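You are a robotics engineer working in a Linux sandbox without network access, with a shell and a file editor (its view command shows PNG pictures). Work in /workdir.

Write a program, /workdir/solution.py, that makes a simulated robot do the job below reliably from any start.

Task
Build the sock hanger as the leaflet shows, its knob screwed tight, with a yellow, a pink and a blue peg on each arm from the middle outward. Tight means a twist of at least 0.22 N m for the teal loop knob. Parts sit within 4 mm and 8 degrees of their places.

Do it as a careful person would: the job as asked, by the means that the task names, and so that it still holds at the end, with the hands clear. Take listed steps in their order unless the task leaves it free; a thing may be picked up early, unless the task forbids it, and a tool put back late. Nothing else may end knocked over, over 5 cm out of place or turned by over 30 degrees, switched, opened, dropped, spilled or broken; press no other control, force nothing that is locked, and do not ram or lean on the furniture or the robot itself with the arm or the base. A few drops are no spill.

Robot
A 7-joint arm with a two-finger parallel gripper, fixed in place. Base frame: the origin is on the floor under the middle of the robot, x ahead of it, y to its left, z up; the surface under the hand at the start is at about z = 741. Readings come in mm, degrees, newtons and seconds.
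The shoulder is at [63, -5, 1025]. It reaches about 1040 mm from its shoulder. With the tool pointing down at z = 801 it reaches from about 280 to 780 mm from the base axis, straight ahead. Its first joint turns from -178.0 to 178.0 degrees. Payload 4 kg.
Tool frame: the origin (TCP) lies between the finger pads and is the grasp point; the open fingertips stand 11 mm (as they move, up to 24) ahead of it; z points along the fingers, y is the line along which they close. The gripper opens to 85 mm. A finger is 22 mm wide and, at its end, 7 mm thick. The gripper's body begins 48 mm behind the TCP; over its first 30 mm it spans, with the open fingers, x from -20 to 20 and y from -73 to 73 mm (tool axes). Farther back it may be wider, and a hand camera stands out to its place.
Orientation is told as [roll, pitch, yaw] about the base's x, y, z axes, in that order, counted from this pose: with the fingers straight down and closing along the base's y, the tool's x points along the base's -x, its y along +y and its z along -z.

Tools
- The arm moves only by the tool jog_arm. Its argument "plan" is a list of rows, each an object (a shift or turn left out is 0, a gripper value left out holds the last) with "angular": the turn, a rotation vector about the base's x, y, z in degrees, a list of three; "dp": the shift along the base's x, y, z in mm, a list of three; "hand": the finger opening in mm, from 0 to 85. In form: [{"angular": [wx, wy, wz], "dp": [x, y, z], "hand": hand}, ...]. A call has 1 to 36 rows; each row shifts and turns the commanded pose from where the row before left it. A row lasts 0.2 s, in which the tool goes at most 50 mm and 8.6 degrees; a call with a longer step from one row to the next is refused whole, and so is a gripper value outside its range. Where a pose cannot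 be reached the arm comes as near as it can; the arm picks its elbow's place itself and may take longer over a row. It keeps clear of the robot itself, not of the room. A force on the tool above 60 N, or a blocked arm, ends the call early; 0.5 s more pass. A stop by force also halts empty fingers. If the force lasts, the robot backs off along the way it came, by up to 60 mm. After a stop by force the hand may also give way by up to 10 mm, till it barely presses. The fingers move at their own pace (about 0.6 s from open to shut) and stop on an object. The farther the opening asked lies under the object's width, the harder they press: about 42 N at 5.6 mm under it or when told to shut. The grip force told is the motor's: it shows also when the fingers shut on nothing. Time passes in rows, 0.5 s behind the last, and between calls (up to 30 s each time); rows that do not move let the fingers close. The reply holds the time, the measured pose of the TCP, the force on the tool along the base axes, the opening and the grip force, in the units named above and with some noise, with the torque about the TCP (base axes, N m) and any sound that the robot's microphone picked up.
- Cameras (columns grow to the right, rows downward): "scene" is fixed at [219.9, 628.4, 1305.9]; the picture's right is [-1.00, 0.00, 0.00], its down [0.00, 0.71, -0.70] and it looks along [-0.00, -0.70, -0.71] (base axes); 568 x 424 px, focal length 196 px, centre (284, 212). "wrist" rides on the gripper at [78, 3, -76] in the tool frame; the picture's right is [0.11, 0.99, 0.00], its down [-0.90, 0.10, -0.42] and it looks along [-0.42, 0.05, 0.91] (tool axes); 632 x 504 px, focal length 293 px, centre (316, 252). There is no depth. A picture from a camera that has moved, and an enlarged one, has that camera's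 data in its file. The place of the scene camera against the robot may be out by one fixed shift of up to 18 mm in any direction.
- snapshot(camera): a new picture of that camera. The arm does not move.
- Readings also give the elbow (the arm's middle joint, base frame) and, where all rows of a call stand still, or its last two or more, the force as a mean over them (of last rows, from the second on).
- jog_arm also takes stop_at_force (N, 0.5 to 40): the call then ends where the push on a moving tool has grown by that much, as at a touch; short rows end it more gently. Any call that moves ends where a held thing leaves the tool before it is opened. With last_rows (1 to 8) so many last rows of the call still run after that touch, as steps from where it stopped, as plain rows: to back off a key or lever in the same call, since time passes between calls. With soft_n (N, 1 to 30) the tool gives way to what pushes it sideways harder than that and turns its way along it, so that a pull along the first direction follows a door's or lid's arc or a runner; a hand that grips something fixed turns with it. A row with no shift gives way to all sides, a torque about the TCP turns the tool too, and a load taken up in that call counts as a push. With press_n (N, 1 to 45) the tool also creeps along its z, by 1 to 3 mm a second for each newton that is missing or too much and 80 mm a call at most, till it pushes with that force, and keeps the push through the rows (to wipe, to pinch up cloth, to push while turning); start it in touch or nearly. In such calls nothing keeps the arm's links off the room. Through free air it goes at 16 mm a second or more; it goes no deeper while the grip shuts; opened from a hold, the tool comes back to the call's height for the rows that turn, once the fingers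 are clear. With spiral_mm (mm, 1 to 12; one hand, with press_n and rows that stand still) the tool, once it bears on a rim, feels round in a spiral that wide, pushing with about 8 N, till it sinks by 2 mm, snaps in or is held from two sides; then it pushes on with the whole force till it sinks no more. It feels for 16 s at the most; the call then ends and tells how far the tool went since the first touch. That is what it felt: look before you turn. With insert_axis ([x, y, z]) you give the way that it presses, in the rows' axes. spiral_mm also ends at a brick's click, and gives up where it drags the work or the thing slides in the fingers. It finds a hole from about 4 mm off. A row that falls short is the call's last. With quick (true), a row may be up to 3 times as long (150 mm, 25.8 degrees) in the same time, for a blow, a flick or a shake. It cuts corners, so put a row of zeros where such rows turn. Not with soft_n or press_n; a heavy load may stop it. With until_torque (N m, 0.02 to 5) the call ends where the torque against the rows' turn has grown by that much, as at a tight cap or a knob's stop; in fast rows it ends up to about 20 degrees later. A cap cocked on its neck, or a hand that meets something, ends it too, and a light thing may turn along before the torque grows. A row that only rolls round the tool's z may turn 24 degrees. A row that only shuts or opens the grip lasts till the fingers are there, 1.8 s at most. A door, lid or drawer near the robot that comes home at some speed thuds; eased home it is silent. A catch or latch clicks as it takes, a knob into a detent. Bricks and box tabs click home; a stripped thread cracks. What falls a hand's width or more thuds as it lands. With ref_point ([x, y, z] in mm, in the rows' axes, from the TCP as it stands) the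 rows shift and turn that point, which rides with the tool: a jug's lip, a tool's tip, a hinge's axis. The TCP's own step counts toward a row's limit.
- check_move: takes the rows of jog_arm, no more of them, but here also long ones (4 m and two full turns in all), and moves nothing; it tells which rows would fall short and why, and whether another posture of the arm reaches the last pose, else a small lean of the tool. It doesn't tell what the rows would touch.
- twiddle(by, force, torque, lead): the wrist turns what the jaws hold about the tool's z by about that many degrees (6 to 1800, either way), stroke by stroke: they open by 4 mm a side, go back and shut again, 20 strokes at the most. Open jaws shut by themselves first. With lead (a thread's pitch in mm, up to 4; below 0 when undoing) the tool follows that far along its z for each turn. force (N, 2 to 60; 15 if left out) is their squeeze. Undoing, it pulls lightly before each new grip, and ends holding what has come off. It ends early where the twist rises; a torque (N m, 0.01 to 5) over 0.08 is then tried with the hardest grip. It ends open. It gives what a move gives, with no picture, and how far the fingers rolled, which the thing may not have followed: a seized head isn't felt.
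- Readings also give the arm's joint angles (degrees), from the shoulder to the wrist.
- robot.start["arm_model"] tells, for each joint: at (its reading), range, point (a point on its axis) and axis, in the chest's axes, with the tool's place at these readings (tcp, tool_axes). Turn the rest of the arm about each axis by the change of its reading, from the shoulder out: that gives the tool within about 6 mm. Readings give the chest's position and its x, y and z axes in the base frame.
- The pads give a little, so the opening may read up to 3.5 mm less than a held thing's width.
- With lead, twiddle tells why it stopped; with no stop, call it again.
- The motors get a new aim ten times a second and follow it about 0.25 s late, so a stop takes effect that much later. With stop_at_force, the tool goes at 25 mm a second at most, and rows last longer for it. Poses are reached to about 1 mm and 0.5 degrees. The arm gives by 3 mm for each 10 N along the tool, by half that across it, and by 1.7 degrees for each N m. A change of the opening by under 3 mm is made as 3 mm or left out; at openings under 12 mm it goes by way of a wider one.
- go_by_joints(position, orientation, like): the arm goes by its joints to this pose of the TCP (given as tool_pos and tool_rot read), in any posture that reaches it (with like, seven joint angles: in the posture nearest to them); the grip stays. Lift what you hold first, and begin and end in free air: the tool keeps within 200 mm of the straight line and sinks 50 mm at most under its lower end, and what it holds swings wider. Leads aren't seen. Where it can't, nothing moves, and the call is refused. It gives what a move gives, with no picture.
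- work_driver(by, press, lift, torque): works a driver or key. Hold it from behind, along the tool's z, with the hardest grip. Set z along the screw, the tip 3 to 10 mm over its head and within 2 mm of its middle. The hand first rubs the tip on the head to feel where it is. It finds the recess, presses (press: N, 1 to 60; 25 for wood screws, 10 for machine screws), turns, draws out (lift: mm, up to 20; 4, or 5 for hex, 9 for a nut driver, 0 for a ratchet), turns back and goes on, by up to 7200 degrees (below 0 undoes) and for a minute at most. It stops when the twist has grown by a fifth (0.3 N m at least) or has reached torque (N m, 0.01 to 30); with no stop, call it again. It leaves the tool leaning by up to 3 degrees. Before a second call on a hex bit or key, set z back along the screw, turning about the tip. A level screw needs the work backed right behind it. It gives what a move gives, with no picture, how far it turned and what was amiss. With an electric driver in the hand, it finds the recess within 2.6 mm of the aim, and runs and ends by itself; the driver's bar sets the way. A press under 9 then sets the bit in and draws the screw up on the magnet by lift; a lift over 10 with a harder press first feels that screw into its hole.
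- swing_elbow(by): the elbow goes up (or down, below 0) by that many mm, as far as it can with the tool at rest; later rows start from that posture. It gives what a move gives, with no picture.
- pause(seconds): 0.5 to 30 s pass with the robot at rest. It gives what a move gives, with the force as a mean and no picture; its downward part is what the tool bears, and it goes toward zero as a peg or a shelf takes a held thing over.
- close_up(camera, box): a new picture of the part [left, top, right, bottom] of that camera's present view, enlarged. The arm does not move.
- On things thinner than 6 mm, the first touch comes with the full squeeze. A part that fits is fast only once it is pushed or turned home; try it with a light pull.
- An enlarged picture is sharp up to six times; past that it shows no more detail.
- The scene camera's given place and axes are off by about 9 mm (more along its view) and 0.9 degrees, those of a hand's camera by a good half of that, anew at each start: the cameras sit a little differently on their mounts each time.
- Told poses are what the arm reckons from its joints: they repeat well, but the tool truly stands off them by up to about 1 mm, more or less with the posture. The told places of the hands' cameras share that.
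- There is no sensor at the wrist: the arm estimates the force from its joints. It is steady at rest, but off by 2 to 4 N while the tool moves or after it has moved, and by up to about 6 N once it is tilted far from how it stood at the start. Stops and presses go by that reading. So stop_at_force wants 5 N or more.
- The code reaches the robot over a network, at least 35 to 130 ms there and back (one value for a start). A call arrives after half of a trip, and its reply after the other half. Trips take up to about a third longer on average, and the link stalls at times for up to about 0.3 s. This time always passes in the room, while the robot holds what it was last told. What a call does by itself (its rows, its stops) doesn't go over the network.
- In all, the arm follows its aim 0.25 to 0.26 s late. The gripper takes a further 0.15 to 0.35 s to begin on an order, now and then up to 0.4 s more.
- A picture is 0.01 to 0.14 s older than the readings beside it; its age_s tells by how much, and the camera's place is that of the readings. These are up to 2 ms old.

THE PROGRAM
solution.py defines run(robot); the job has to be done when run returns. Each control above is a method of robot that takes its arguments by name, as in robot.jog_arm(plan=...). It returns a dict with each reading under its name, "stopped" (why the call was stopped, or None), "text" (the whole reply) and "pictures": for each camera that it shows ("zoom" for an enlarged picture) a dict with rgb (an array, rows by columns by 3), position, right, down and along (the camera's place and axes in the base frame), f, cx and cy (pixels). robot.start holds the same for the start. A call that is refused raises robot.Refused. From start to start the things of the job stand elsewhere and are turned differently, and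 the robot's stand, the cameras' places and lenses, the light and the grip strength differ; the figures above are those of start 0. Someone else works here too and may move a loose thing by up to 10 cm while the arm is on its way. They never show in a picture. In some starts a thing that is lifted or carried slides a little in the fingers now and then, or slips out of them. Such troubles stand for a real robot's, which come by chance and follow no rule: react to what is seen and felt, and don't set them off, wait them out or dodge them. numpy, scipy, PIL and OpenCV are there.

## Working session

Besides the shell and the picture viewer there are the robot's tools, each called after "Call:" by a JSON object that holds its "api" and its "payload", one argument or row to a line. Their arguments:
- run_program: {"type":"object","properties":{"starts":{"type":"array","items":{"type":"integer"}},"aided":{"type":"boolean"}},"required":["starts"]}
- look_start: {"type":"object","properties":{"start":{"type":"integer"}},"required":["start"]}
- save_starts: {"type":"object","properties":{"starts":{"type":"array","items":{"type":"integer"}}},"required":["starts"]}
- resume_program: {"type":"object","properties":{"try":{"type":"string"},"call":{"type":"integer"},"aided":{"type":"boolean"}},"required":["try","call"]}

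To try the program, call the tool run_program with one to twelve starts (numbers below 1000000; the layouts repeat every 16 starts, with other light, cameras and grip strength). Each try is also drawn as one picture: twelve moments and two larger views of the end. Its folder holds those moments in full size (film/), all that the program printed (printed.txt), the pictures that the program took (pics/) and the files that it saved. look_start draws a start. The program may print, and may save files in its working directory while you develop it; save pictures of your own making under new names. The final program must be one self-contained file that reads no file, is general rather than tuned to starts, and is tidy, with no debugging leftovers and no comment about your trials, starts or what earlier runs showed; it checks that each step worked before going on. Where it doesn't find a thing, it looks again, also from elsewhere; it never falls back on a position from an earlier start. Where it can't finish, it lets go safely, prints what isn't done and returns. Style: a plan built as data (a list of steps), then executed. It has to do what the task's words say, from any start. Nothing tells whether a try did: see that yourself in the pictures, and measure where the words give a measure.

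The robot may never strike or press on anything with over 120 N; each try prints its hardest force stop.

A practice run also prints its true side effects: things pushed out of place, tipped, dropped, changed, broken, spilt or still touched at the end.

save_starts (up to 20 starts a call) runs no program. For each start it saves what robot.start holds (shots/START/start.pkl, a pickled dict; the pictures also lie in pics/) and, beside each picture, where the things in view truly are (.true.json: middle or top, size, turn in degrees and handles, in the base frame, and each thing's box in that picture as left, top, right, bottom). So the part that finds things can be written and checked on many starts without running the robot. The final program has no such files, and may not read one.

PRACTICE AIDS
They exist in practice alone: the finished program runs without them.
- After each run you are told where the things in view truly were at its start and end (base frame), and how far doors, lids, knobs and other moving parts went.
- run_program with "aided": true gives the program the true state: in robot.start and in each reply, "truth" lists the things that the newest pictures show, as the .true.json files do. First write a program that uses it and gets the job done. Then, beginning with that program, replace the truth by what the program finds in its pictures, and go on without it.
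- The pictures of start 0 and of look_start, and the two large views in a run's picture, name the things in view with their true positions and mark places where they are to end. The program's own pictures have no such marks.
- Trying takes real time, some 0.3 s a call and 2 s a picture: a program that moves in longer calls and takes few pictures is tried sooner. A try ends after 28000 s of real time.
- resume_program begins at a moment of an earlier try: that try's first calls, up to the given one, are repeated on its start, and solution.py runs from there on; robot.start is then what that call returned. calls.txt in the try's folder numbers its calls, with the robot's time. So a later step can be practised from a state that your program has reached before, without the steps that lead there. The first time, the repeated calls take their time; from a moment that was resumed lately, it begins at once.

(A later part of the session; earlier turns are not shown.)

Call:
{"api": "run_program", "payload": {
  "starts": [2,3,5,7,8,9,10,11,12,13,14,15],
  "aided": true
}}

```text
start 2: the program ran to its end; ended at 719 s after 360 calls; force stops 0; side effects: none; picture: runs/019_start2/film.png
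truly, at the start (base frame, mm): sock hanger stand middle [590.0, 281.0, 836.0], turned -66.0 degrees; teal hanger arm middle [556.0, 718.0, 772.0], turned -4.0 degrees; teal hanger arm middle [549.0, 660.0, 772.0], turned 7.0 degrees; teal hanger arm middle [560.0, 616.0, 772.0], turned 1.0 degrees; teal hanger arm middle [498.0, 557.0, 770.0], turned -23.0 degrees; white hub cover middle [695.0, 676.0, 763.0], turned 34.0 degrees; teal loop knob middle [701.0, 459.0, 764.0], turned -1.0 degrees; yellow hanging peg middle [601.0, -68.0, 790.0], turned 93.0 degrees; yellow hanging peg middle [445.0, -122.0, 790.0], turned 92.0 degrees; yellow hanging peg middle [520.0, -25.0, 790.0], turned -79.0 degrees; yellow hanging peg middle [597.0, 25.0, 790.0], turned 98.0 degrees; pink hanging peg middle [440.0, -29.0, 790.0], turned 93.0 degrees; pink hanging peg middle [603.0, -115.0, 790.0], turned 93.0 degrees; pink hanging peg middle [442.0, -75.0, 790.0], turned -85.0 degrees; pink hanging peg middle [517.0, 21.0, 790.0], turned 93.0 degrees; blue hanging peg middle [524.0, -119.0, 790.0], turned 95.0 degrees
truly, at the end (base frame, mm): sock hanger stand middle [590.0, 281.0, 836.0], turned -66.0 degrees; teal hanger arm middle [556.0, 788.0, 754.0], turned -6.0 degrees; teal hanger arm middle [564.0, 571.0, 768.0], turned 61.0 degrees; teal hanger arm middle [622.0, 363.0, 890.0], turned 69.0 degrees; teal hanger arm middle [508.0, 313.0, 890.0], turned 159.0 degrees; white hub cover middle [695.0, 676.0, 763.0], turned 34.0 degrees; teal loop knob middle [701.0, 459.0, 764.0], turned -1.0 degrees; yellow hanging peg middle [601.0, -68.0, 790.0], turned 93.0 degrees; yellow hanging peg middle [445.0, -122.0, 790.0], turned 92.0 degrees; yellow hanging peg middle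 [520.0, -25.0, 790.0], turned -79.0 degrees; yellow hanging peg middle [597.0, 25.0, 790.0], turned 98.0 degrees; pink hanging peg middle [440.0, -29.0, 790.0], turned 93.0 degrees; pink hanging peg middle [603.0, -115.0, 790.0], turned 93.0 degrees; pink hanging peg middle [442.0, -75.0, 790.0], turned -85.0 degrees; pink hanging peg middle [517.0, 21.0, 790.0], turned 93.0 degrees; blue hanging peg middle [524.0, -119.0, 790.0], turned 95.0 degrees

start 3: the program ran to its end; ended at 1346 s after 710 calls; force stops 0; side effects: none; picture: runs/019_start3/film.png
truly, at the start (base frame, mm): sock hanger stand middle [571.0, 194.0, 843.0], turned -110.0 degrees; teal hanger arm middle [452.0, 603.0, 777.0], turned 21.0 degrees; teal hanger arm middle [464.0, 552.0, 777.0], turned 33.0 degrees; teal hanger arm middle [488.0, 508.0, 777.0], turned 25.0 degrees; teal hanger arm middle [492.0, 456.0, 777.0], turned 15.0 degrees; white hub cover middle [597.0, 617.0, 768.0], turned -112.0 degrees; teal loop knob middle [611.0, 480.0, 772.0], turned 12.0 degrees; yellow hanging peg middle [591.0, -106.0, 795.0], turned 69.0 degrees; yellow hanging peg middle [423.0, -117.0, 795.0], turned 78.0 degrees; yellow hanging peg middle [523.0, -42.0, 795.0], turned 78.0 degrees; yellow hanging peg middle [612.0, -13.0, 795.0], turned 78.0 degrees; pink hanging peg middle [444.0, -24.0, 795.0], turned 87.0 degrees; pink hanging peg middle [581.0, -152.0, 795.0], turned -93.0 degrees; pink hanging peg middle [433.0, -71.0, 795.0], turned -111.0 degrees; pink hanging peg middle [533.0, 5.0, 795.0], turned 78.0 degrees; blue hanging peg middle [502.0, -134.0, 795.0], turned 78.0 degrees
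truly, at the end (base frame, mm): sock hanger stand middle [572.0, 193.0, 843.0], turned -110.0 degrees; teal hanger arm middle [533.0, 274.0, 899.0], turned 116.0 degrees; teal hanger arm middle [653.0, 231.0, 899.0], turned 25.0 degrees; teal hanger arm middle [611.0, 113.0, 899.0], turned -64.0 degrees; teal hanger arm middle [490.0, 156.0, 899.0], turned -155.0 degrees; white hub cover middle [572.0, 193.0, 920.0], turned -105.0 degrees; teal loop knob middle [571.0, 193.0, 946.0], turned -41.0 degrees; yellow hanging peg middle [507.0, 163.0, 898.0], turned -156.0 degrees; yellow hanging peg middle [637.0, 223.0, 898.0], turned 24.0 degrees; yellow hanging peg middle [541.0, 258.0, 898.0], turned 116.0 degrees; yellow hanging peg middle [604.0, 129.0, 898.0], turned -64.0 degrees; pink hanging peg middle [619.0, 96.0, 898.0], turned 116.0 degrees; pink hanging peg middle [671.0, 238.0, 898.0], turned 25.0 degrees; pink hanging peg middle [473.0, 147.0, 898.0], turned 25.0 degrees; pink hanging peg middle [524.0, 291.0, 898.0], turned 116.0 degrees; blue hanging peg middle [438.0, 131.0, 898.0], turned -155.0 degrees

start 5: the program ran to its end; ended at 441 s after 247 calls; force stops 0; side effects: none; picture: runs/019_start5/film.png
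truly, at the start (base frame, mm): sock hanger stand middle [584.0, 210.0, 845.0], turned 109.0 degrees; teal hanger arm middle [509.0, 648.0, 761.0], turned 105.0 degrees; teal hanger arm middle [523.0, 540.0, 780.0], turned -18.0 degrees; teal hanger arm middle [523.0, 484.0, 780.0], turned -6.0 degrees; teal hanger arm middle [488.0, 396.0, 761.0], turned -149.0 degrees; white hub cover middle [676.0, 542.0, 770.0], turned -77.0 degrees; teal loop knob middle [653.0, 434.0, 775.0], turned -126.0 degrees; yellow hanging peg middle [673.0, -145.0, 798.0], turned 85.0 degrees; yellow hanging peg middle [506.0, -177.0, 798.0], turned 92.0 degrees; yellow hanging peg middle [596.0, -90.0, 798.0], turned 75.0 degrees; yellow hanging peg middle [681.0, -50.0, 798.0], turned -86.0 degrees; pink hanging peg middle [515.0, -82.0, 798.0], turned -97.0 degrees; pink hanging peg middle [668.0, -193.0, 798.0], turned 78.0 degrees; pink hanging peg middle [511.0, -130.0, 798.0], turned 75.0 degrees; pink hanging peg middle [601.0, -42.0, 798.0], turned 89.0 degrees; blue hanging peg middle [587.0, -185.0, 798.0], turned 79.0 degrees
truly, at the end (base frame, mm): sock hanger stand middle [584.0, 210.0, 845.0], turned 109.0 degrees; teal hanger arm middle [665.0, 170.0, 900.0], turned -26.0 degrees; teal hanger arm middle [545.0, 129.0, 900.0], turned -116.0 degrees; teal hanger arm middle [624.0, 291.0, 900.0], turned 64.0 degrees; teal hanger arm middle [503.0, 249.0, 900.0], turned 154.0 degrees; white hub cover middle [584.0, 209.0, 924.0], turned -12.0 degrees; teal loop knob middle [653.0, 434.0, 775.0], turned -126.0 degrees; yellow hanging peg middle [673.0, -145.0, 798.0], turned 85.0 degrees; yellow hanging peg middle [506.0, -177.0, 798.0], turned 92.0 degrees; yellow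 hanging peg middle [596.0, -90.0, 798.0], turned 75.0 degrees; yellow hanging peg middle [681.0, -50.0, 798.0], turned -86.0 degrees; pink hanging peg middle [515.0, -82.0, 798.0], turned -97.0 degrees; pink hanging peg middle [668.0, -193.0, 798.0], turned 78.0 degrees; pink hanging peg middle [511.0, -130.0, 798.0], turned 75.0 degrees; blue hanging peg middle [587.0, -185.0, 798.0], turned 79.0 degrees; blue hanging peg middle [677.0, -98.0, 798.0], turned 93.0 degrees

start 7: the program ran to its end; ended at 1212 s after 556 calls; force stops 0; side effects: none; picture: runs/019_start7/film.png
truly, at the start (base frame, mm): sock hanger stand middle [439.0, 232.0, 836.0], turned 162.0 degrees; teal hanger arm middle [399.0, 541.0, 769.0], turned 8.0 degrees; teal hanger arm middle [406.0, 488.0, 769.0], turned 8.0 degrees; teal hanger arm middle [408.0, 435.0, 769.0], turned 1.0 degrees; teal hanger arm middle [416.0, 387.0, 769.0], turned 4.0 degrees; white hub cover middle [548.0, 528.0, 760.0], turned -85.0 degrees; teal loop knob middle [573.0, 390.0, 765.0], turned -83.0 degrees; yellow hanging peg middle [592.0, -75.0, 787.0], turned 97.0 degrees; yellow hanging peg middle [437.0, -144.0, 787.0], turned 97.0 degrees; yellow hanging peg middle [505.0, -38.0, 787.0], turned 97.0 degrees; yellow hanging peg middle [580.0, 20.0, 787.0], turned 89.0 degrees; pink hanging peg middle [424.0, -48.0, 787.0], turned 97.0 degrees; pink hanging peg middle [599.0, -123.0, 787.0], turned -84.0 degrees; pink hanging peg middle [430.0, -96.0, 787.0], turned 97.0 degrees; pink hanging peg middle [499.0, 10.0, 787.0], turned 106.0 degrees; blue hanging peg middle [518.0, -133.0, 787.0], turned 97.0 degrees
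truly, at the end (base frame, mm): sock hanger stand middle [439.0, 232.0, 836.0], turned 162.0 degrees; teal hanger arm middle [393.0, 619.0, 756.0], turned 6.0 degrees; teal hanger arm middle [398.0, 312.0, 890.0], turned 117.0 degrees; teal hanger arm middle [480.0, 150.0, 899.0], turned -63.0 degrees; teal hanger arm middle [520.0, 273.0, 890.0], turned 27.0 degrees; white hub cover middle [548.0, 528.0, 760.0], turned -85.0 degrees; teal loop knob middle [573.0, 390.0, 765.0], turned -82.0 degrees; yellow hanging peg middle [592.0, -75.0, 787.0], turned 97.0 degrees; yellow hanging peg middle [437.0, -144.0, 787.0], turned 97.0 degrees; yellow hanging peg middle [505.0, -38.0, 787.0], turned 97.0 degrees; pink hanging peg middle [424.0, -48.0, 787.0], turned 97.0 degrees; pink hanging peg middle [599.0, -123.0, 787.0], turned -84.0 degrees; pink hanging peg middle [430.0, -96.0, 787.0], turned 97.0 degrees; pink hanging peg middle [499.0, 10.0, 787.0], turned 106.0 degrees; blue hanging peg middle [518.0, -133.0, 787.0], turned 97.0 degrees; blue hanging peg middle [586.0, -27.0, 787.0], turned 89.0 degrees

start 8: the program ran to its end; ended at 1324 s after 734 calls; force stops 0; side effects: none; picture: runs/019_start8/film.png
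truly, at the start (base frame, mm): sock hanger stand middle [514.0, 283.0, 849.0], turned -147.0 degrees; teal hanger arm middle [522.0, 666.0, 779.0], turned -8.0 degrees; teal hanger arm middle [532.0, 609.0, 781.0], turned 4.0 degrees; teal hanger arm middle [513.0, 553.0, 781.0], turned -8.0 degrees; teal hanger arm middle [511.0, 498.0, 781.0], turned -18.0 degrees; white hub cover middle [674.0, 608.0, 771.0], turned -95.0 degrees; teal loop knob middle [667.0, 511.0, 782.0], turned -80.0 degrees; yellow hanging peg middle [561.0, -86.0, 800.0], turned 97.0 degrees; yellow hanging peg middle [390.0, -130.0, 800.0], turned 83.0 degrees; yellow hanging peg middle [478.0, -34.0, 800.0], turned -94.0 degrees; yellow hanging peg middle [564.0, 13.0, 800.0], turned -98.0 degrees; pink hanging peg middle [393.0, -31.0, 800.0], turned 97.0 degrees; pink hanging peg middle [559.0, -136.0, 800.0], turned -97.0 degrees; pink hanging peg middle [391.0, -80.0, 800.0], turned 94.0 degrees; pink hanging peg middle [479.0, 16.0, 800.0], turned 88.0 degrees; blue hanging peg middle [474.0, -133.0, 800.0], turned 98.0 degrees
truly, at the end (base frame, mm): sock hanger stand middle [514.0, 283.0, 849.0], turned -147.0 degrees; teal hanger arm middle [606.0, 265.0, 908.0], turned -11.0 degrees; teal hanger arm middle [495.0, 191.0, 908.0], turned -102.0 degrees; teal hanger arm middle [422.0, 303.0, 908.0], turned 168.0 degrees; teal hanger arm middle [534.0, 375.0, 908.0], turned 78.0 degrees; white hub cover middle [515.0, 283.0, 930.0], turned 159.0 degrees; teal loop knob middle [514.0, 283.0, 958.0], turned -153.0 degrees; yellow hanging peg middle [499.0, 210.0, 907.0], turned 78.0 degrees; yellow hanging peg middle [531.0, 357.0, 907.0], turned 78.0 degrees; yellow hanging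 peg middle [441.0, 299.0, 907.0], turned -12.0 degrees; yellow hanging peg middle [588.0, 269.0, 907.0], turned 168.0 degrees; pink hanging peg middle [627.0, 262.0, 907.0], turned -12.0 degrees; pink hanging peg middle [402.0, 307.0, 907.0], turned -12.0 degrees; pink hanging peg middle [491.0, 171.0, 907.0], turned 78.0 degrees; pink hanging peg middle [539.0, 395.0, 907.0], turned 77.0 degrees; blue hanging peg middle [363.0, 315.0, 907.0], turned 168.0 degrees

start 9: the program ran to its end; ended at 1226 s after 680 calls; force stops 0; side effects: none; picture: runs/019_start9/film.png
truly, at the start (base frame, mm): sock hanger stand middle [545.0, 180.0, 829.0], turned 30.0 degrees; teal hanger arm middle [582.0, 606.0, 745.0], turned -10.0 degrees; teal hanger arm middle [541.0, 536.0, 762.0], turned -6.0 degrees; teal hanger arm middle [526.0, 482.0, 762.0], turned -17.0 degrees; teal hanger arm middle [522.0, 403.0, 757.0], turned 1.0 degrees; white hub cover middle [680.0, 510.0, 753.0], turned 0.0 degrees; teal loop knob middle [661.0, 411.0, 763.0], turned 48.0 degrees; yellow hanging peg middle [729.0, -46.0, 780.0], turned 97.0 degrees; yellow hanging peg middle [585.0, -139.0, 780.0], turned -65.0 degrees; yellow hanging peg middle [636.0, -23.0, 780.0], turned -83.0 degrees; yellow hanging peg middle [701.0, 47.0, 780.0], turned 105.0 degrees; pink hanging peg middle [557.0, -46.0, 780.0], turned 97.0 degrees; pink hanging peg middle [742.0, -92.0, 780.0], turned 106.0 degrees; pink hanging peg middle [571.0, -92.0, 780.0], turned -71.0 degrees; pink hanging peg middle [623.0, 24.0, 780.0], turned 106.0 degrees; blue hanging peg middle [664.0, -116.0, 780.0], turned 106.0 degrees
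truly, at the end (base frame, mm): sock hanger stand middle [546.0, 180.0, 829.0], turned 30.0 degrees; teal hanger arm middle [634.0, 156.0, 886.0], turned -15.0 degrees; teal hanger arm middle [458.0, 203.0, 886.0], turned 166.0 degrees; teal hanger arm middle [523.0, 92.0, 886.0], turned -105.0 degrees; teal hanger arm middle [570.0, 268.0, 886.0], turned 75.0 degrees; white hub cover middle [545.0, 181.0, 907.0], turned 89.0 degrees; teal loop knob middle [546.0, 180.0, 934.0], turned 84.0 degrees; yellow hanging peg middle [476.0, 198.0, 885.0], turned -14.0 degrees; yellow hanging peg middle [616.0, 161.0, 885.0], turned -16.0 degrees; yellow hanging peg middle [528.0, 111.0, 885.0], turned -105.0 degrees; yellow hanging peg middle [565.0, 250.0, 885.0], turned -106.0 degrees; pink hanging peg middle [439.0, 208.0, 885.0], turned -15.0 degrees; pink hanging peg middle [653.0, 151.0, 885.0], turned 164.0 degrees; pink hanging peg middle [518.0, 73.0, 885.0], turned -105.0 degrees; pink hanging peg middle [576.0, 288.0, 885.0], turned -106.0 degrees; blue hanging peg middle [691.0, 141.0, 885.0], turned 165.0 degrees

start 10: the program ran to its end; ended at 561 s after 325 calls; force stops 0; side effects: none; picture: runs/019_start10/film.png
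truly, at the start (base frame, mm): sock hanger stand middle [611.0, 244.0, 834.0], turned -148.0 degrees; teal hanger arm middle [507.0, 657.0, 751.0], turned 144.0 degrees; teal hanger arm middle [538.0, 550.0, 770.0], turned -4.0 degrees; teal hanger arm middle [542.0, 493.0, 770.0], turned 0.0 degrees; teal hanger arm middle [530.0, 446.0, 770.0], turned -4.0 degrees; white hub cover middle [680.0, 559.0, 761.0], turned -54.0 degrees; teal loop knob middle [666.0, 441.0, 765.0], turned -148.0 degrees; yellow hanging peg middle [655.0, -96.0, 787.0], turned 80.0 degrees; yellow hanging peg middle [497.0, -144.0, 787.0], turned 90.0 degrees; yellow hanging peg middle [575.0, -50.0, 787.0], turned -80.0 degrees; yellow hanging peg middle [654.0, -4.0, 787.0], turned 90.0 degrees; pink hanging peg middle [496.0, -51.0, 787.0], turned 90.0 degrees; pink hanging peg middle [655.0, -143.0, 787.0], turned -100.0 degrees; pink hanging peg middle [497.0, -97.0, 787.0], turned -94.0 degrees; pink hanging peg middle [575.0, -4.0, 787.0], turned -93.0 degrees; blue hanging peg middle [576.0, -143.0, 787.0], turned 86.0 degrees
truly, at the end (base frame, mm): sock hanger stand middle [611.0, 243.0, 834.0], turned -148.0 degrees; teal hanger arm middle [697.0, 224.0, 886.0], turned -13.0 degrees; teal hanger arm middle [631.0, 329.0, 886.0], turned 77.0 degrees; teal hanger arm middle [592.0, 158.0, 886.0], turned -103.0 degrees; teal hanger arm middle [526.0, 263.0, 886.0], turned 167.0 degrees; white hub cover middle [612.0, 243.0, 910.0], turned 24.0 degrees; teal loop knob middle [666.0, 441.0, 765.0], turned -58.0 degrees; yellow hanging peg middle [655.0, -96.0, 787.0], turned 80.0 degrees; yellow hanging peg middle [497.0, -144.0, 787.0], turned 90.0 degrees; yellow hanging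 peg middle [575.0, -50.0, 787.0], turned -80.0 degrees; yellow hanging peg middle [654.0, -4.0, 787.0], turned 90.0 degrees; pink hanging peg middle [496.0, -51.0, 787.0], turned 90.0 degrees; pink hanging peg middle [655.0, -143.0, 787.0], turned -100.0 degrees; pink hanging peg middle [497.0, -97.0, 787.0], turned -94.0 degrees; pink hanging peg middle [575.0, -4.0, 787.0], turned -93.0 degrees; blue hanging peg middle [576.0, -143.0, 787.0], turned 86.0 degrees

start 11: the program ran to its end; ended at 476 s after 260 calls; force stops 0; side effects: none; picture: runs/019_start11/film.png
truly, at the start (base frame, mm): sock hanger stand middle [462.0, 345.0, 841.0], turned 47.0 degrees; teal hanger arm middle [483.0, 744.0, 752.0], turned 105.0 degrees; teal hanger arm middle [520.0, 644.0, 772.0], turned 19.0 degrees; teal hanger arm middle [521.0, 589.0, 772.0], turned 19.0 degrees; teal hanger arm middle [546.0, 529.0, 772.0], turned 22.0 degrees; white hub cover middle [660.0, 694.0, 762.0], turned 61.0 degrees; teal loop knob middle [675.0, 558.0, 767.0], turned -164.0 degrees; yellow hanging peg middle [607.0, -38.0, 791.0], turned 80.0 degrees; yellow hanging peg middle [430.0, -32.0, 791.0], turned -102.0 degrees; yellow hanging peg middle [542.0, 36.0, 791.0], turned 72.0 degrees; yellow hanging peg middle [638.0, 57.0, 791.0], turned 72.0 degrees; pink hanging peg middle [461.0, 63.0, 791.0], turned -117.0 degrees; pink hanging peg middle [591.0, -85.0, 791.0], turned 62.0 degrees; pink hanging peg middle [445.0, 16.0, 791.0], turned 81.0 degrees; pink hanging peg middle [557.0, 84.0, 791.0], turned 72.0 degrees; blue hanging peg middle [510.0, -59.0, 791.0], turned -115.0 degrees
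truly, at the end (base frame, mm): sock hanger stand middle [462.0, 345.0, 841.0], turned 48.0 degrees; teal hanger arm middle [368.0, 341.0, 897.0], turned -177.0 degrees; teal hanger arm middle [458.0, 439.0, 897.0], turned 93.0 degrees; teal hanger arm middle [466.0, 251.0, 897.0], turned -87.0 degrees; teal hanger arm middle [556.0, 349.0, 897.0], turned 2.0 degrees; white hub cover middle [463.0, 345.0, 923.0], turned -26.0 degrees; teal loop knob middle [675.0, 558.0, 767.0], turned -164.0 degrees; yellow hanging peg middle [607.0, -38.0, 791.0], turned 80.0 degrees; yellow hanging peg middle [430.0, -32.0, 791.0], turned -102.0 degrees; yellow hanging peg middle [542.0, 36.0, 791.0], turned 72.0 degrees; yellow hanging peg middle [638.0, 57.0, 791.0], turned 72.0 degrees; pink hanging peg middle [461.0, 63.0, 791.0], turned -117.0 degrees; pink hanging peg middle [591.0, -85.0, 791.0], turned 62.0 degrees; pink hanging peg middle [445.0, 16.0, 791.0], turned 81.0 degrees; pink hanging peg middle [557.0, 84.0, 791.0], turned 72.0 degrees; blue hanging peg middle [510.0, -59.0, 791.0], turned -115.0 degrees

start 12: the program ran to its end; ended at 453 s after 258 calls; force stops 0; side effects: none; picture: runs/019_start12/film.png
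truly, at the start (base frame, mm): sock hanger stand middle [699.0, 152.0, 841.0], turned -106.0 degrees; teal hanger arm middle [567.0, 481.0, 773.0], turned 26.0 degrees; teal hanger arm middle [623.0, 435.0, 775.0], turned 3.0 degrees; teal hanger arm middle [627.0, 382.0, 775.0], turned 3.0 degrees; teal hanger arm middle [630.0, 329.0, 775.0], turned 3.0 degrees; white hub cover middle [765.0, 464.0, 766.0], turned -56.0 degrees; teal loop knob middle [673.0, 259.0, 761.0], turned 46.0 degrees; yellow hanging peg middle [681.0, -173.0, 793.0], turned -105.0 degrees; yellow hanging peg middle [515.0, -201.0, 793.0], turned 83.0 degrees; yellow hanging peg middle [606.0, -117.0, 793.0], turned 83.0 degrees; yellow hanging peg middle [692.0, -79.0, 793.0], turned 83.0 degrees; pink hanging peg middle [527.0, -107.0, 793.0], turned 85.0 degrees; pink hanging peg middle [675.0, -220.0, 793.0], turned 83.0 degrees; pink hanging peg middle [521.0, -154.0, 793.0], turned 83.0 degrees; pink hanging peg middle [612.0, -70.0, 793.0], turned -96.0 degrees; blue hanging peg middle [595.0, -211.0, 793.0], turned 83.0 degrees
truly, at the end (base frame, mm): sock hanger stand middle [699.0, 152.0, 841.0], turned -106.0 degrees; teal hanger arm middle [621.0, 108.0, 894.0], turned -151.0 degrees; teal hanger arm middle [777.0, 196.0, 894.0], turned 29.0 degrees; teal hanger arm middle [743.0, 74.0, 894.0], turned -61.0 degrees; teal hanger arm middle [655.0, 230.0, 894.0], turned 119.0 degrees; white hub cover middle [698.0, 152.0, 919.0], turned -148.0 degrees; teal loop knob middle [673.0, 259.0, 761.0], turned 46.0 degrees; yellow hanging peg middle [681.0, -173.0, 793.0], turned -105.0 degrees; yellow hanging peg middle [515.0, -201.0, 793.0], turned 83.0 degrees; yellow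 hanging peg middle [606.0, -117.0, 793.0], turned 83.0 degrees; yellow hanging peg middle [692.0, -79.0, 793.0], turned 83.0 degrees; pink hanging peg middle [527.0, -107.0, 793.0], turned 85.0 degrees; pink hanging peg middle [675.0, -220.0, 793.0], turned 83.0 degrees; pink hanging peg middle [521.0, -154.0, 793.0], turned 83.0 degrees; pink hanging peg middle [612.0, -70.0, 793.0], turned -96.0 degrees; blue hanging peg middle [595.0, -211.0, 793.0], turned 83.0 degrees

start 13: the program ran to its end; ended at 976 s after 477 calls; force stops 0; side effects: none; picture: runs/019_start13/film.png
truly, at the start (base frame, mm): sock hanger stand middle [618.0, 322.0, 844.0], turned -145.0 degrees; teal hanger arm middle [500.0, 687.0, 779.0], turned 7.0 degrees; teal hanger arm middle [512.0, 647.0, 779.0], turned 9.0 degrees; teal hanger arm middle [512.0, 583.0, 779.0], turned 7.0 degrees; teal hanger arm middle [525.0, 525.0, 779.0], turned 20.0 degrees; white hub cover middle [645.0, 673.0, 770.0], turned 26.0 degrees; teal loop knob middle [668.0, 579.0, 780.0], turned 6.0 degrees; yellow hanging peg middle [731.0, 56.0, 797.0], turned 99.0 degrees; yellow hanging peg middle [580.0, -16.0, 797.0], turned 99.0 degrees; yellow hanging peg middle [644.0, 90.0, 797.0], turned 99.0 degrees; yellow hanging peg middle [715.0, 149.0, 797.0], turned -74.0 degrees; pink hanging peg middle [565.0, 77.0, 797.0], turned 108.0 degrees; pink hanging peg middle [738.0, 10.0, 797.0], turned 95.0 degrees; pink hanging peg middle [573.0, 30.0, 797.0], turned 99.0 degrees; pink hanging peg middle [636.0, 136.0, 797.0], turned -73.0 degrees; blue hanging peg middle [659.0, -3.0, 797.0], turned -77.0 degrees
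truly, at the end (base frame, mm): sock hanger stand middle [620.0, 321.0, 844.0], turned -147.0 degrees; teal hanger arm middle [705.0, 297.0, 900.0], turned -16.0 degrees; teal hanger arm middle [600.0, 234.0, 900.0], turned -103.0 degrees; teal hanger arm middle [639.0, 407.0, 900.0], turned 77.0 degrees; teal hanger arm middle [533.0, 340.0, 900.0], turned 167.0 degrees; white hub cover middle [621.0, 321.0, 921.0], turned -83.0 degrees; teal loop knob middle [620.0, 321.0, 947.0], turned -76.0 degrees; yellow hanging peg middle [700.0, 455.0, 754.0], turned 50.0 degrees; yellow hanging peg middle [603.0, 252.0, 899.0], turned 77.0 degrees; yellow hanging peg middle [635.0, 389.0, 899.0], turned 76.0 degrees; yellow hanging peg middle [551.0, 335.0, 899.0], turned -13.0 degrees; pink hanging peg middle [565.0, 76.0, 797.0], turned 108.0 degrees; pink hanging peg middle [738.0, 9.0, 797.0], turned 95.0 degrees; pink hanging peg middle [573.0, 30.0, 797.0], turned 99.0 degrees; pink hanging peg middle [636.0, 136.0, 797.0], turned -73.0 degrees; blue hanging peg middle [659.0, -4.0, 797.0], turned -77.0 degrees

start 14: the program ran to its end; ended at 608 s after 316 calls; force stops 0; side effects: none; picture: runs/019_start14/film.png
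truly, at the start (base frame, mm): sock hanger stand middle [489.0, 359.0, 835.0], turned 83.0 degrees; teal hanger arm middle [459.0, 733.0, 751.0], turned 160.0 degrees; teal hanger arm middle [474.0, 652.0, 770.0], turned -6.0 degrees; teal hanger arm middle [456.0, 603.0, 770.0], turned -4.0 degrees; teal hanger arm middle [465.0, 548.0, 770.0], turned -18.0 degrees; white hub cover middle [610.0, 663.0, 761.0], turned 39.0 degrees; teal loop knob middle [591.0, 574.0, 771.0], turned -115.0 degrees; yellow hanging peg middle [613.0, -11.0, 788.0], turned 98.0 degrees; yellow hanging peg middle [461.0, -79.0, 788.0], turned -77.0 degrees; yellow hanging peg middle [528.0, 25.0, 788.0], turned 98.0 degrees; yellow hanging peg middle [601.0, 82.0, 788.0], turned 98.0 degrees; pink hanging peg middle [448.0, 14.0, 788.0], turned 98.0 degrees; pink hanging peg middle [620.0, -58.0, 788.0], turned 98.0 degrees; pink hanging peg middle [454.0, -33.0, 788.0], turned 106.0 degrees; pink hanging peg middle [521.0, 72.0, 788.0], turned 107.0 degrees; blue hanging peg middle [540.0, -69.0, 788.0], turned -91.0 degrees
truly, at the end (base frame, mm): sock hanger stand middle [489.0, 359.0, 835.0], turned 83.0 degrees; teal hanger arm middle [459.0, 733.0, 751.0], turned 160.0 degrees; teal hanger arm middle [543.0, 288.0, 888.0], turned -52.0 degrees; teal hanger arm middle [608.0, 404.0, 756.0], turned -53.0 degrees; teal hanger arm middle [434.0, 429.0, 888.0], turned 128.0 degrees; white hub cover middle [610.0, 663.0, 761.0], turned 39.0 degrees; teal loop knob middle [591.0, 574.0, 771.0], turned -115.0 degrees; yellow hanging peg middle [613.0, -11.0, 788.0], turned 98.0 degrees; yellow hanging peg middle [461.0, -79.0, 788.0], turned -77.0 degrees; yellow hanging peg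 middle [528.0, 25.0, 788.0], turned 98.0 degrees; yellow hanging peg middle [601.0, 82.0, 788.0], turned 98.0 degrees; pink hanging peg middle [448.0, 14.0, 788.0], turned 98.0 degrees; pink hanging peg middle [620.0, -58.0, 788.0], turned 98.0 degrees; pink hanging peg middle [454.0, -33.0, 788.0], turned 106.0 degrees; pink hanging peg middle [521.0, 72.0, 788.0], turned 107.0 degrees; blue hanging peg middle [540.0, -69.0, 788.0], turned -91.0 degrees

start 15: the program ran to its end; ended at 1521 s after 848 calls; force stops 0; side effects: none; picture: runs/019_start15/film.png
truly, at the start (base frame, mm): sock hanger stand middle [637.0, 309.0, 838.0], turned 83.0 degrees; teal hanger arm middle [558.0, 668.0, 770.0], turned -21.0 degrees; teal hanger arm middle [540.0, 618.0, 770.0], turned -12.0 degrees; teal hanger arm middle [549.0, 557.0, 770.0], turned -11.0 degrees; teal hanger arm middle [532.0, 512.0, 770.0], turned -4.0 degrees; white hub cover middle [694.0, 627.0, 761.0], turned -167.0 degrees; teal loop knob middle [680.0, 517.0, 771.0], turned 83.0 degrees; yellow hanging peg middle [719.0, -63.0, 789.0], turned 80.0 degrees; yellow hanging peg middle [546.0, -83.0, 789.0], turned 80.0 degrees; yellow hanging peg middle [645.0, 0.0, 789.0], turned -109.0 degrees; yellow hanging peg middle [736.0, 34.0, 789.0], turned 80.0 degrees; pink hanging peg middle [563.0, 14.0, 789.0], turned 80.0 degrees; pink hanging peg middle [711.0, -111.0, 789.0], turned 75.0 degrees; pink hanging peg middle [555.0, -35.0, 789.0], turned 80.0 degrees; pink hanging peg middle [654.0, 48.0, 789.0], turned -104.0 degrees; blue hanging peg middle [629.0, -97.0, 789.0], turned -109.0 degrees
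truly, at the end (base frame, mm): sock hanger stand middle [635.0, 306.0, 838.0], turned 74.0 degrees; teal hanger arm middle [717.0, 349.0, 896.0], turned 28.0 degrees; teal hanger arm middle [679.0, 225.0, 896.0], turned -62.0 degrees; teal hanger arm middle [590.0, 387.0, 896.0], turned 119.0 degrees; teal hanger arm middle [553.0, 265.0, 896.0], turned -154.0 degrees; white hub cover middle [635.0, 307.0, 918.0], turned -145.0 degrees; teal loop knob middle [635.0, 306.0, 945.0], turned -115.0 degrees; yellow hanging peg middle [570.0, 274.0, 895.0], turned 26.0 degrees; yellow hanging peg middle [701.0, 340.0, 895.0], turned 28.0 degrees; yellow hanging peg middle [670.0, 241.0, 895.0], turned -63.0 degrees; yellow hanging peg middle [600.0, 370.0, 895.0], turned 119.0 degrees; pink hanging peg middle [688.0, 206.0, 895.0], turned 117.0 degrees; pink hanging peg middle [535.0, 257.0, 895.0], turned 26.0 degrees; pink hanging peg middle [736.0, 359.0, 895.0], turned 28.0 degrees; pink hanging peg middle [580.0, 404.0, 895.0], turned -61.0 degrees; blue hanging peg middle [706.0, 172.0, 895.0], turned -62.0 degrees
```

```bash
cd /workdir && ls runs | tail -20 && wc -l src/* && for s in 2 5 7; do echo "=== $s"; cat runs/019_start$s/printed.txt | tail -60 | cut -c1-220; done
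```

```text
014_start0
015_start0
016_start0
016_start1
016_start4
016_start6
017_start0
018_start0
019_start10
019_start11
019_start12
019_start13
019_start14
019_start15
019_start2
019_start3
019_start5
019_start7
019_start8
019_start9
   81 src/00_head.py
  299 src/10_shapes.py
   83 src/15_kinds.py
  234 src/20_vision.py
  115 src/25_search.py
  131 src/30_scene.py
  193 src/40_arm.py
  126 src/50_pilot.py
  171 src/60_scout.py
  258 src/70_handler.py
  248 src/80_builder.py
 1939 total
=== 2
=== 5
=== 7
```

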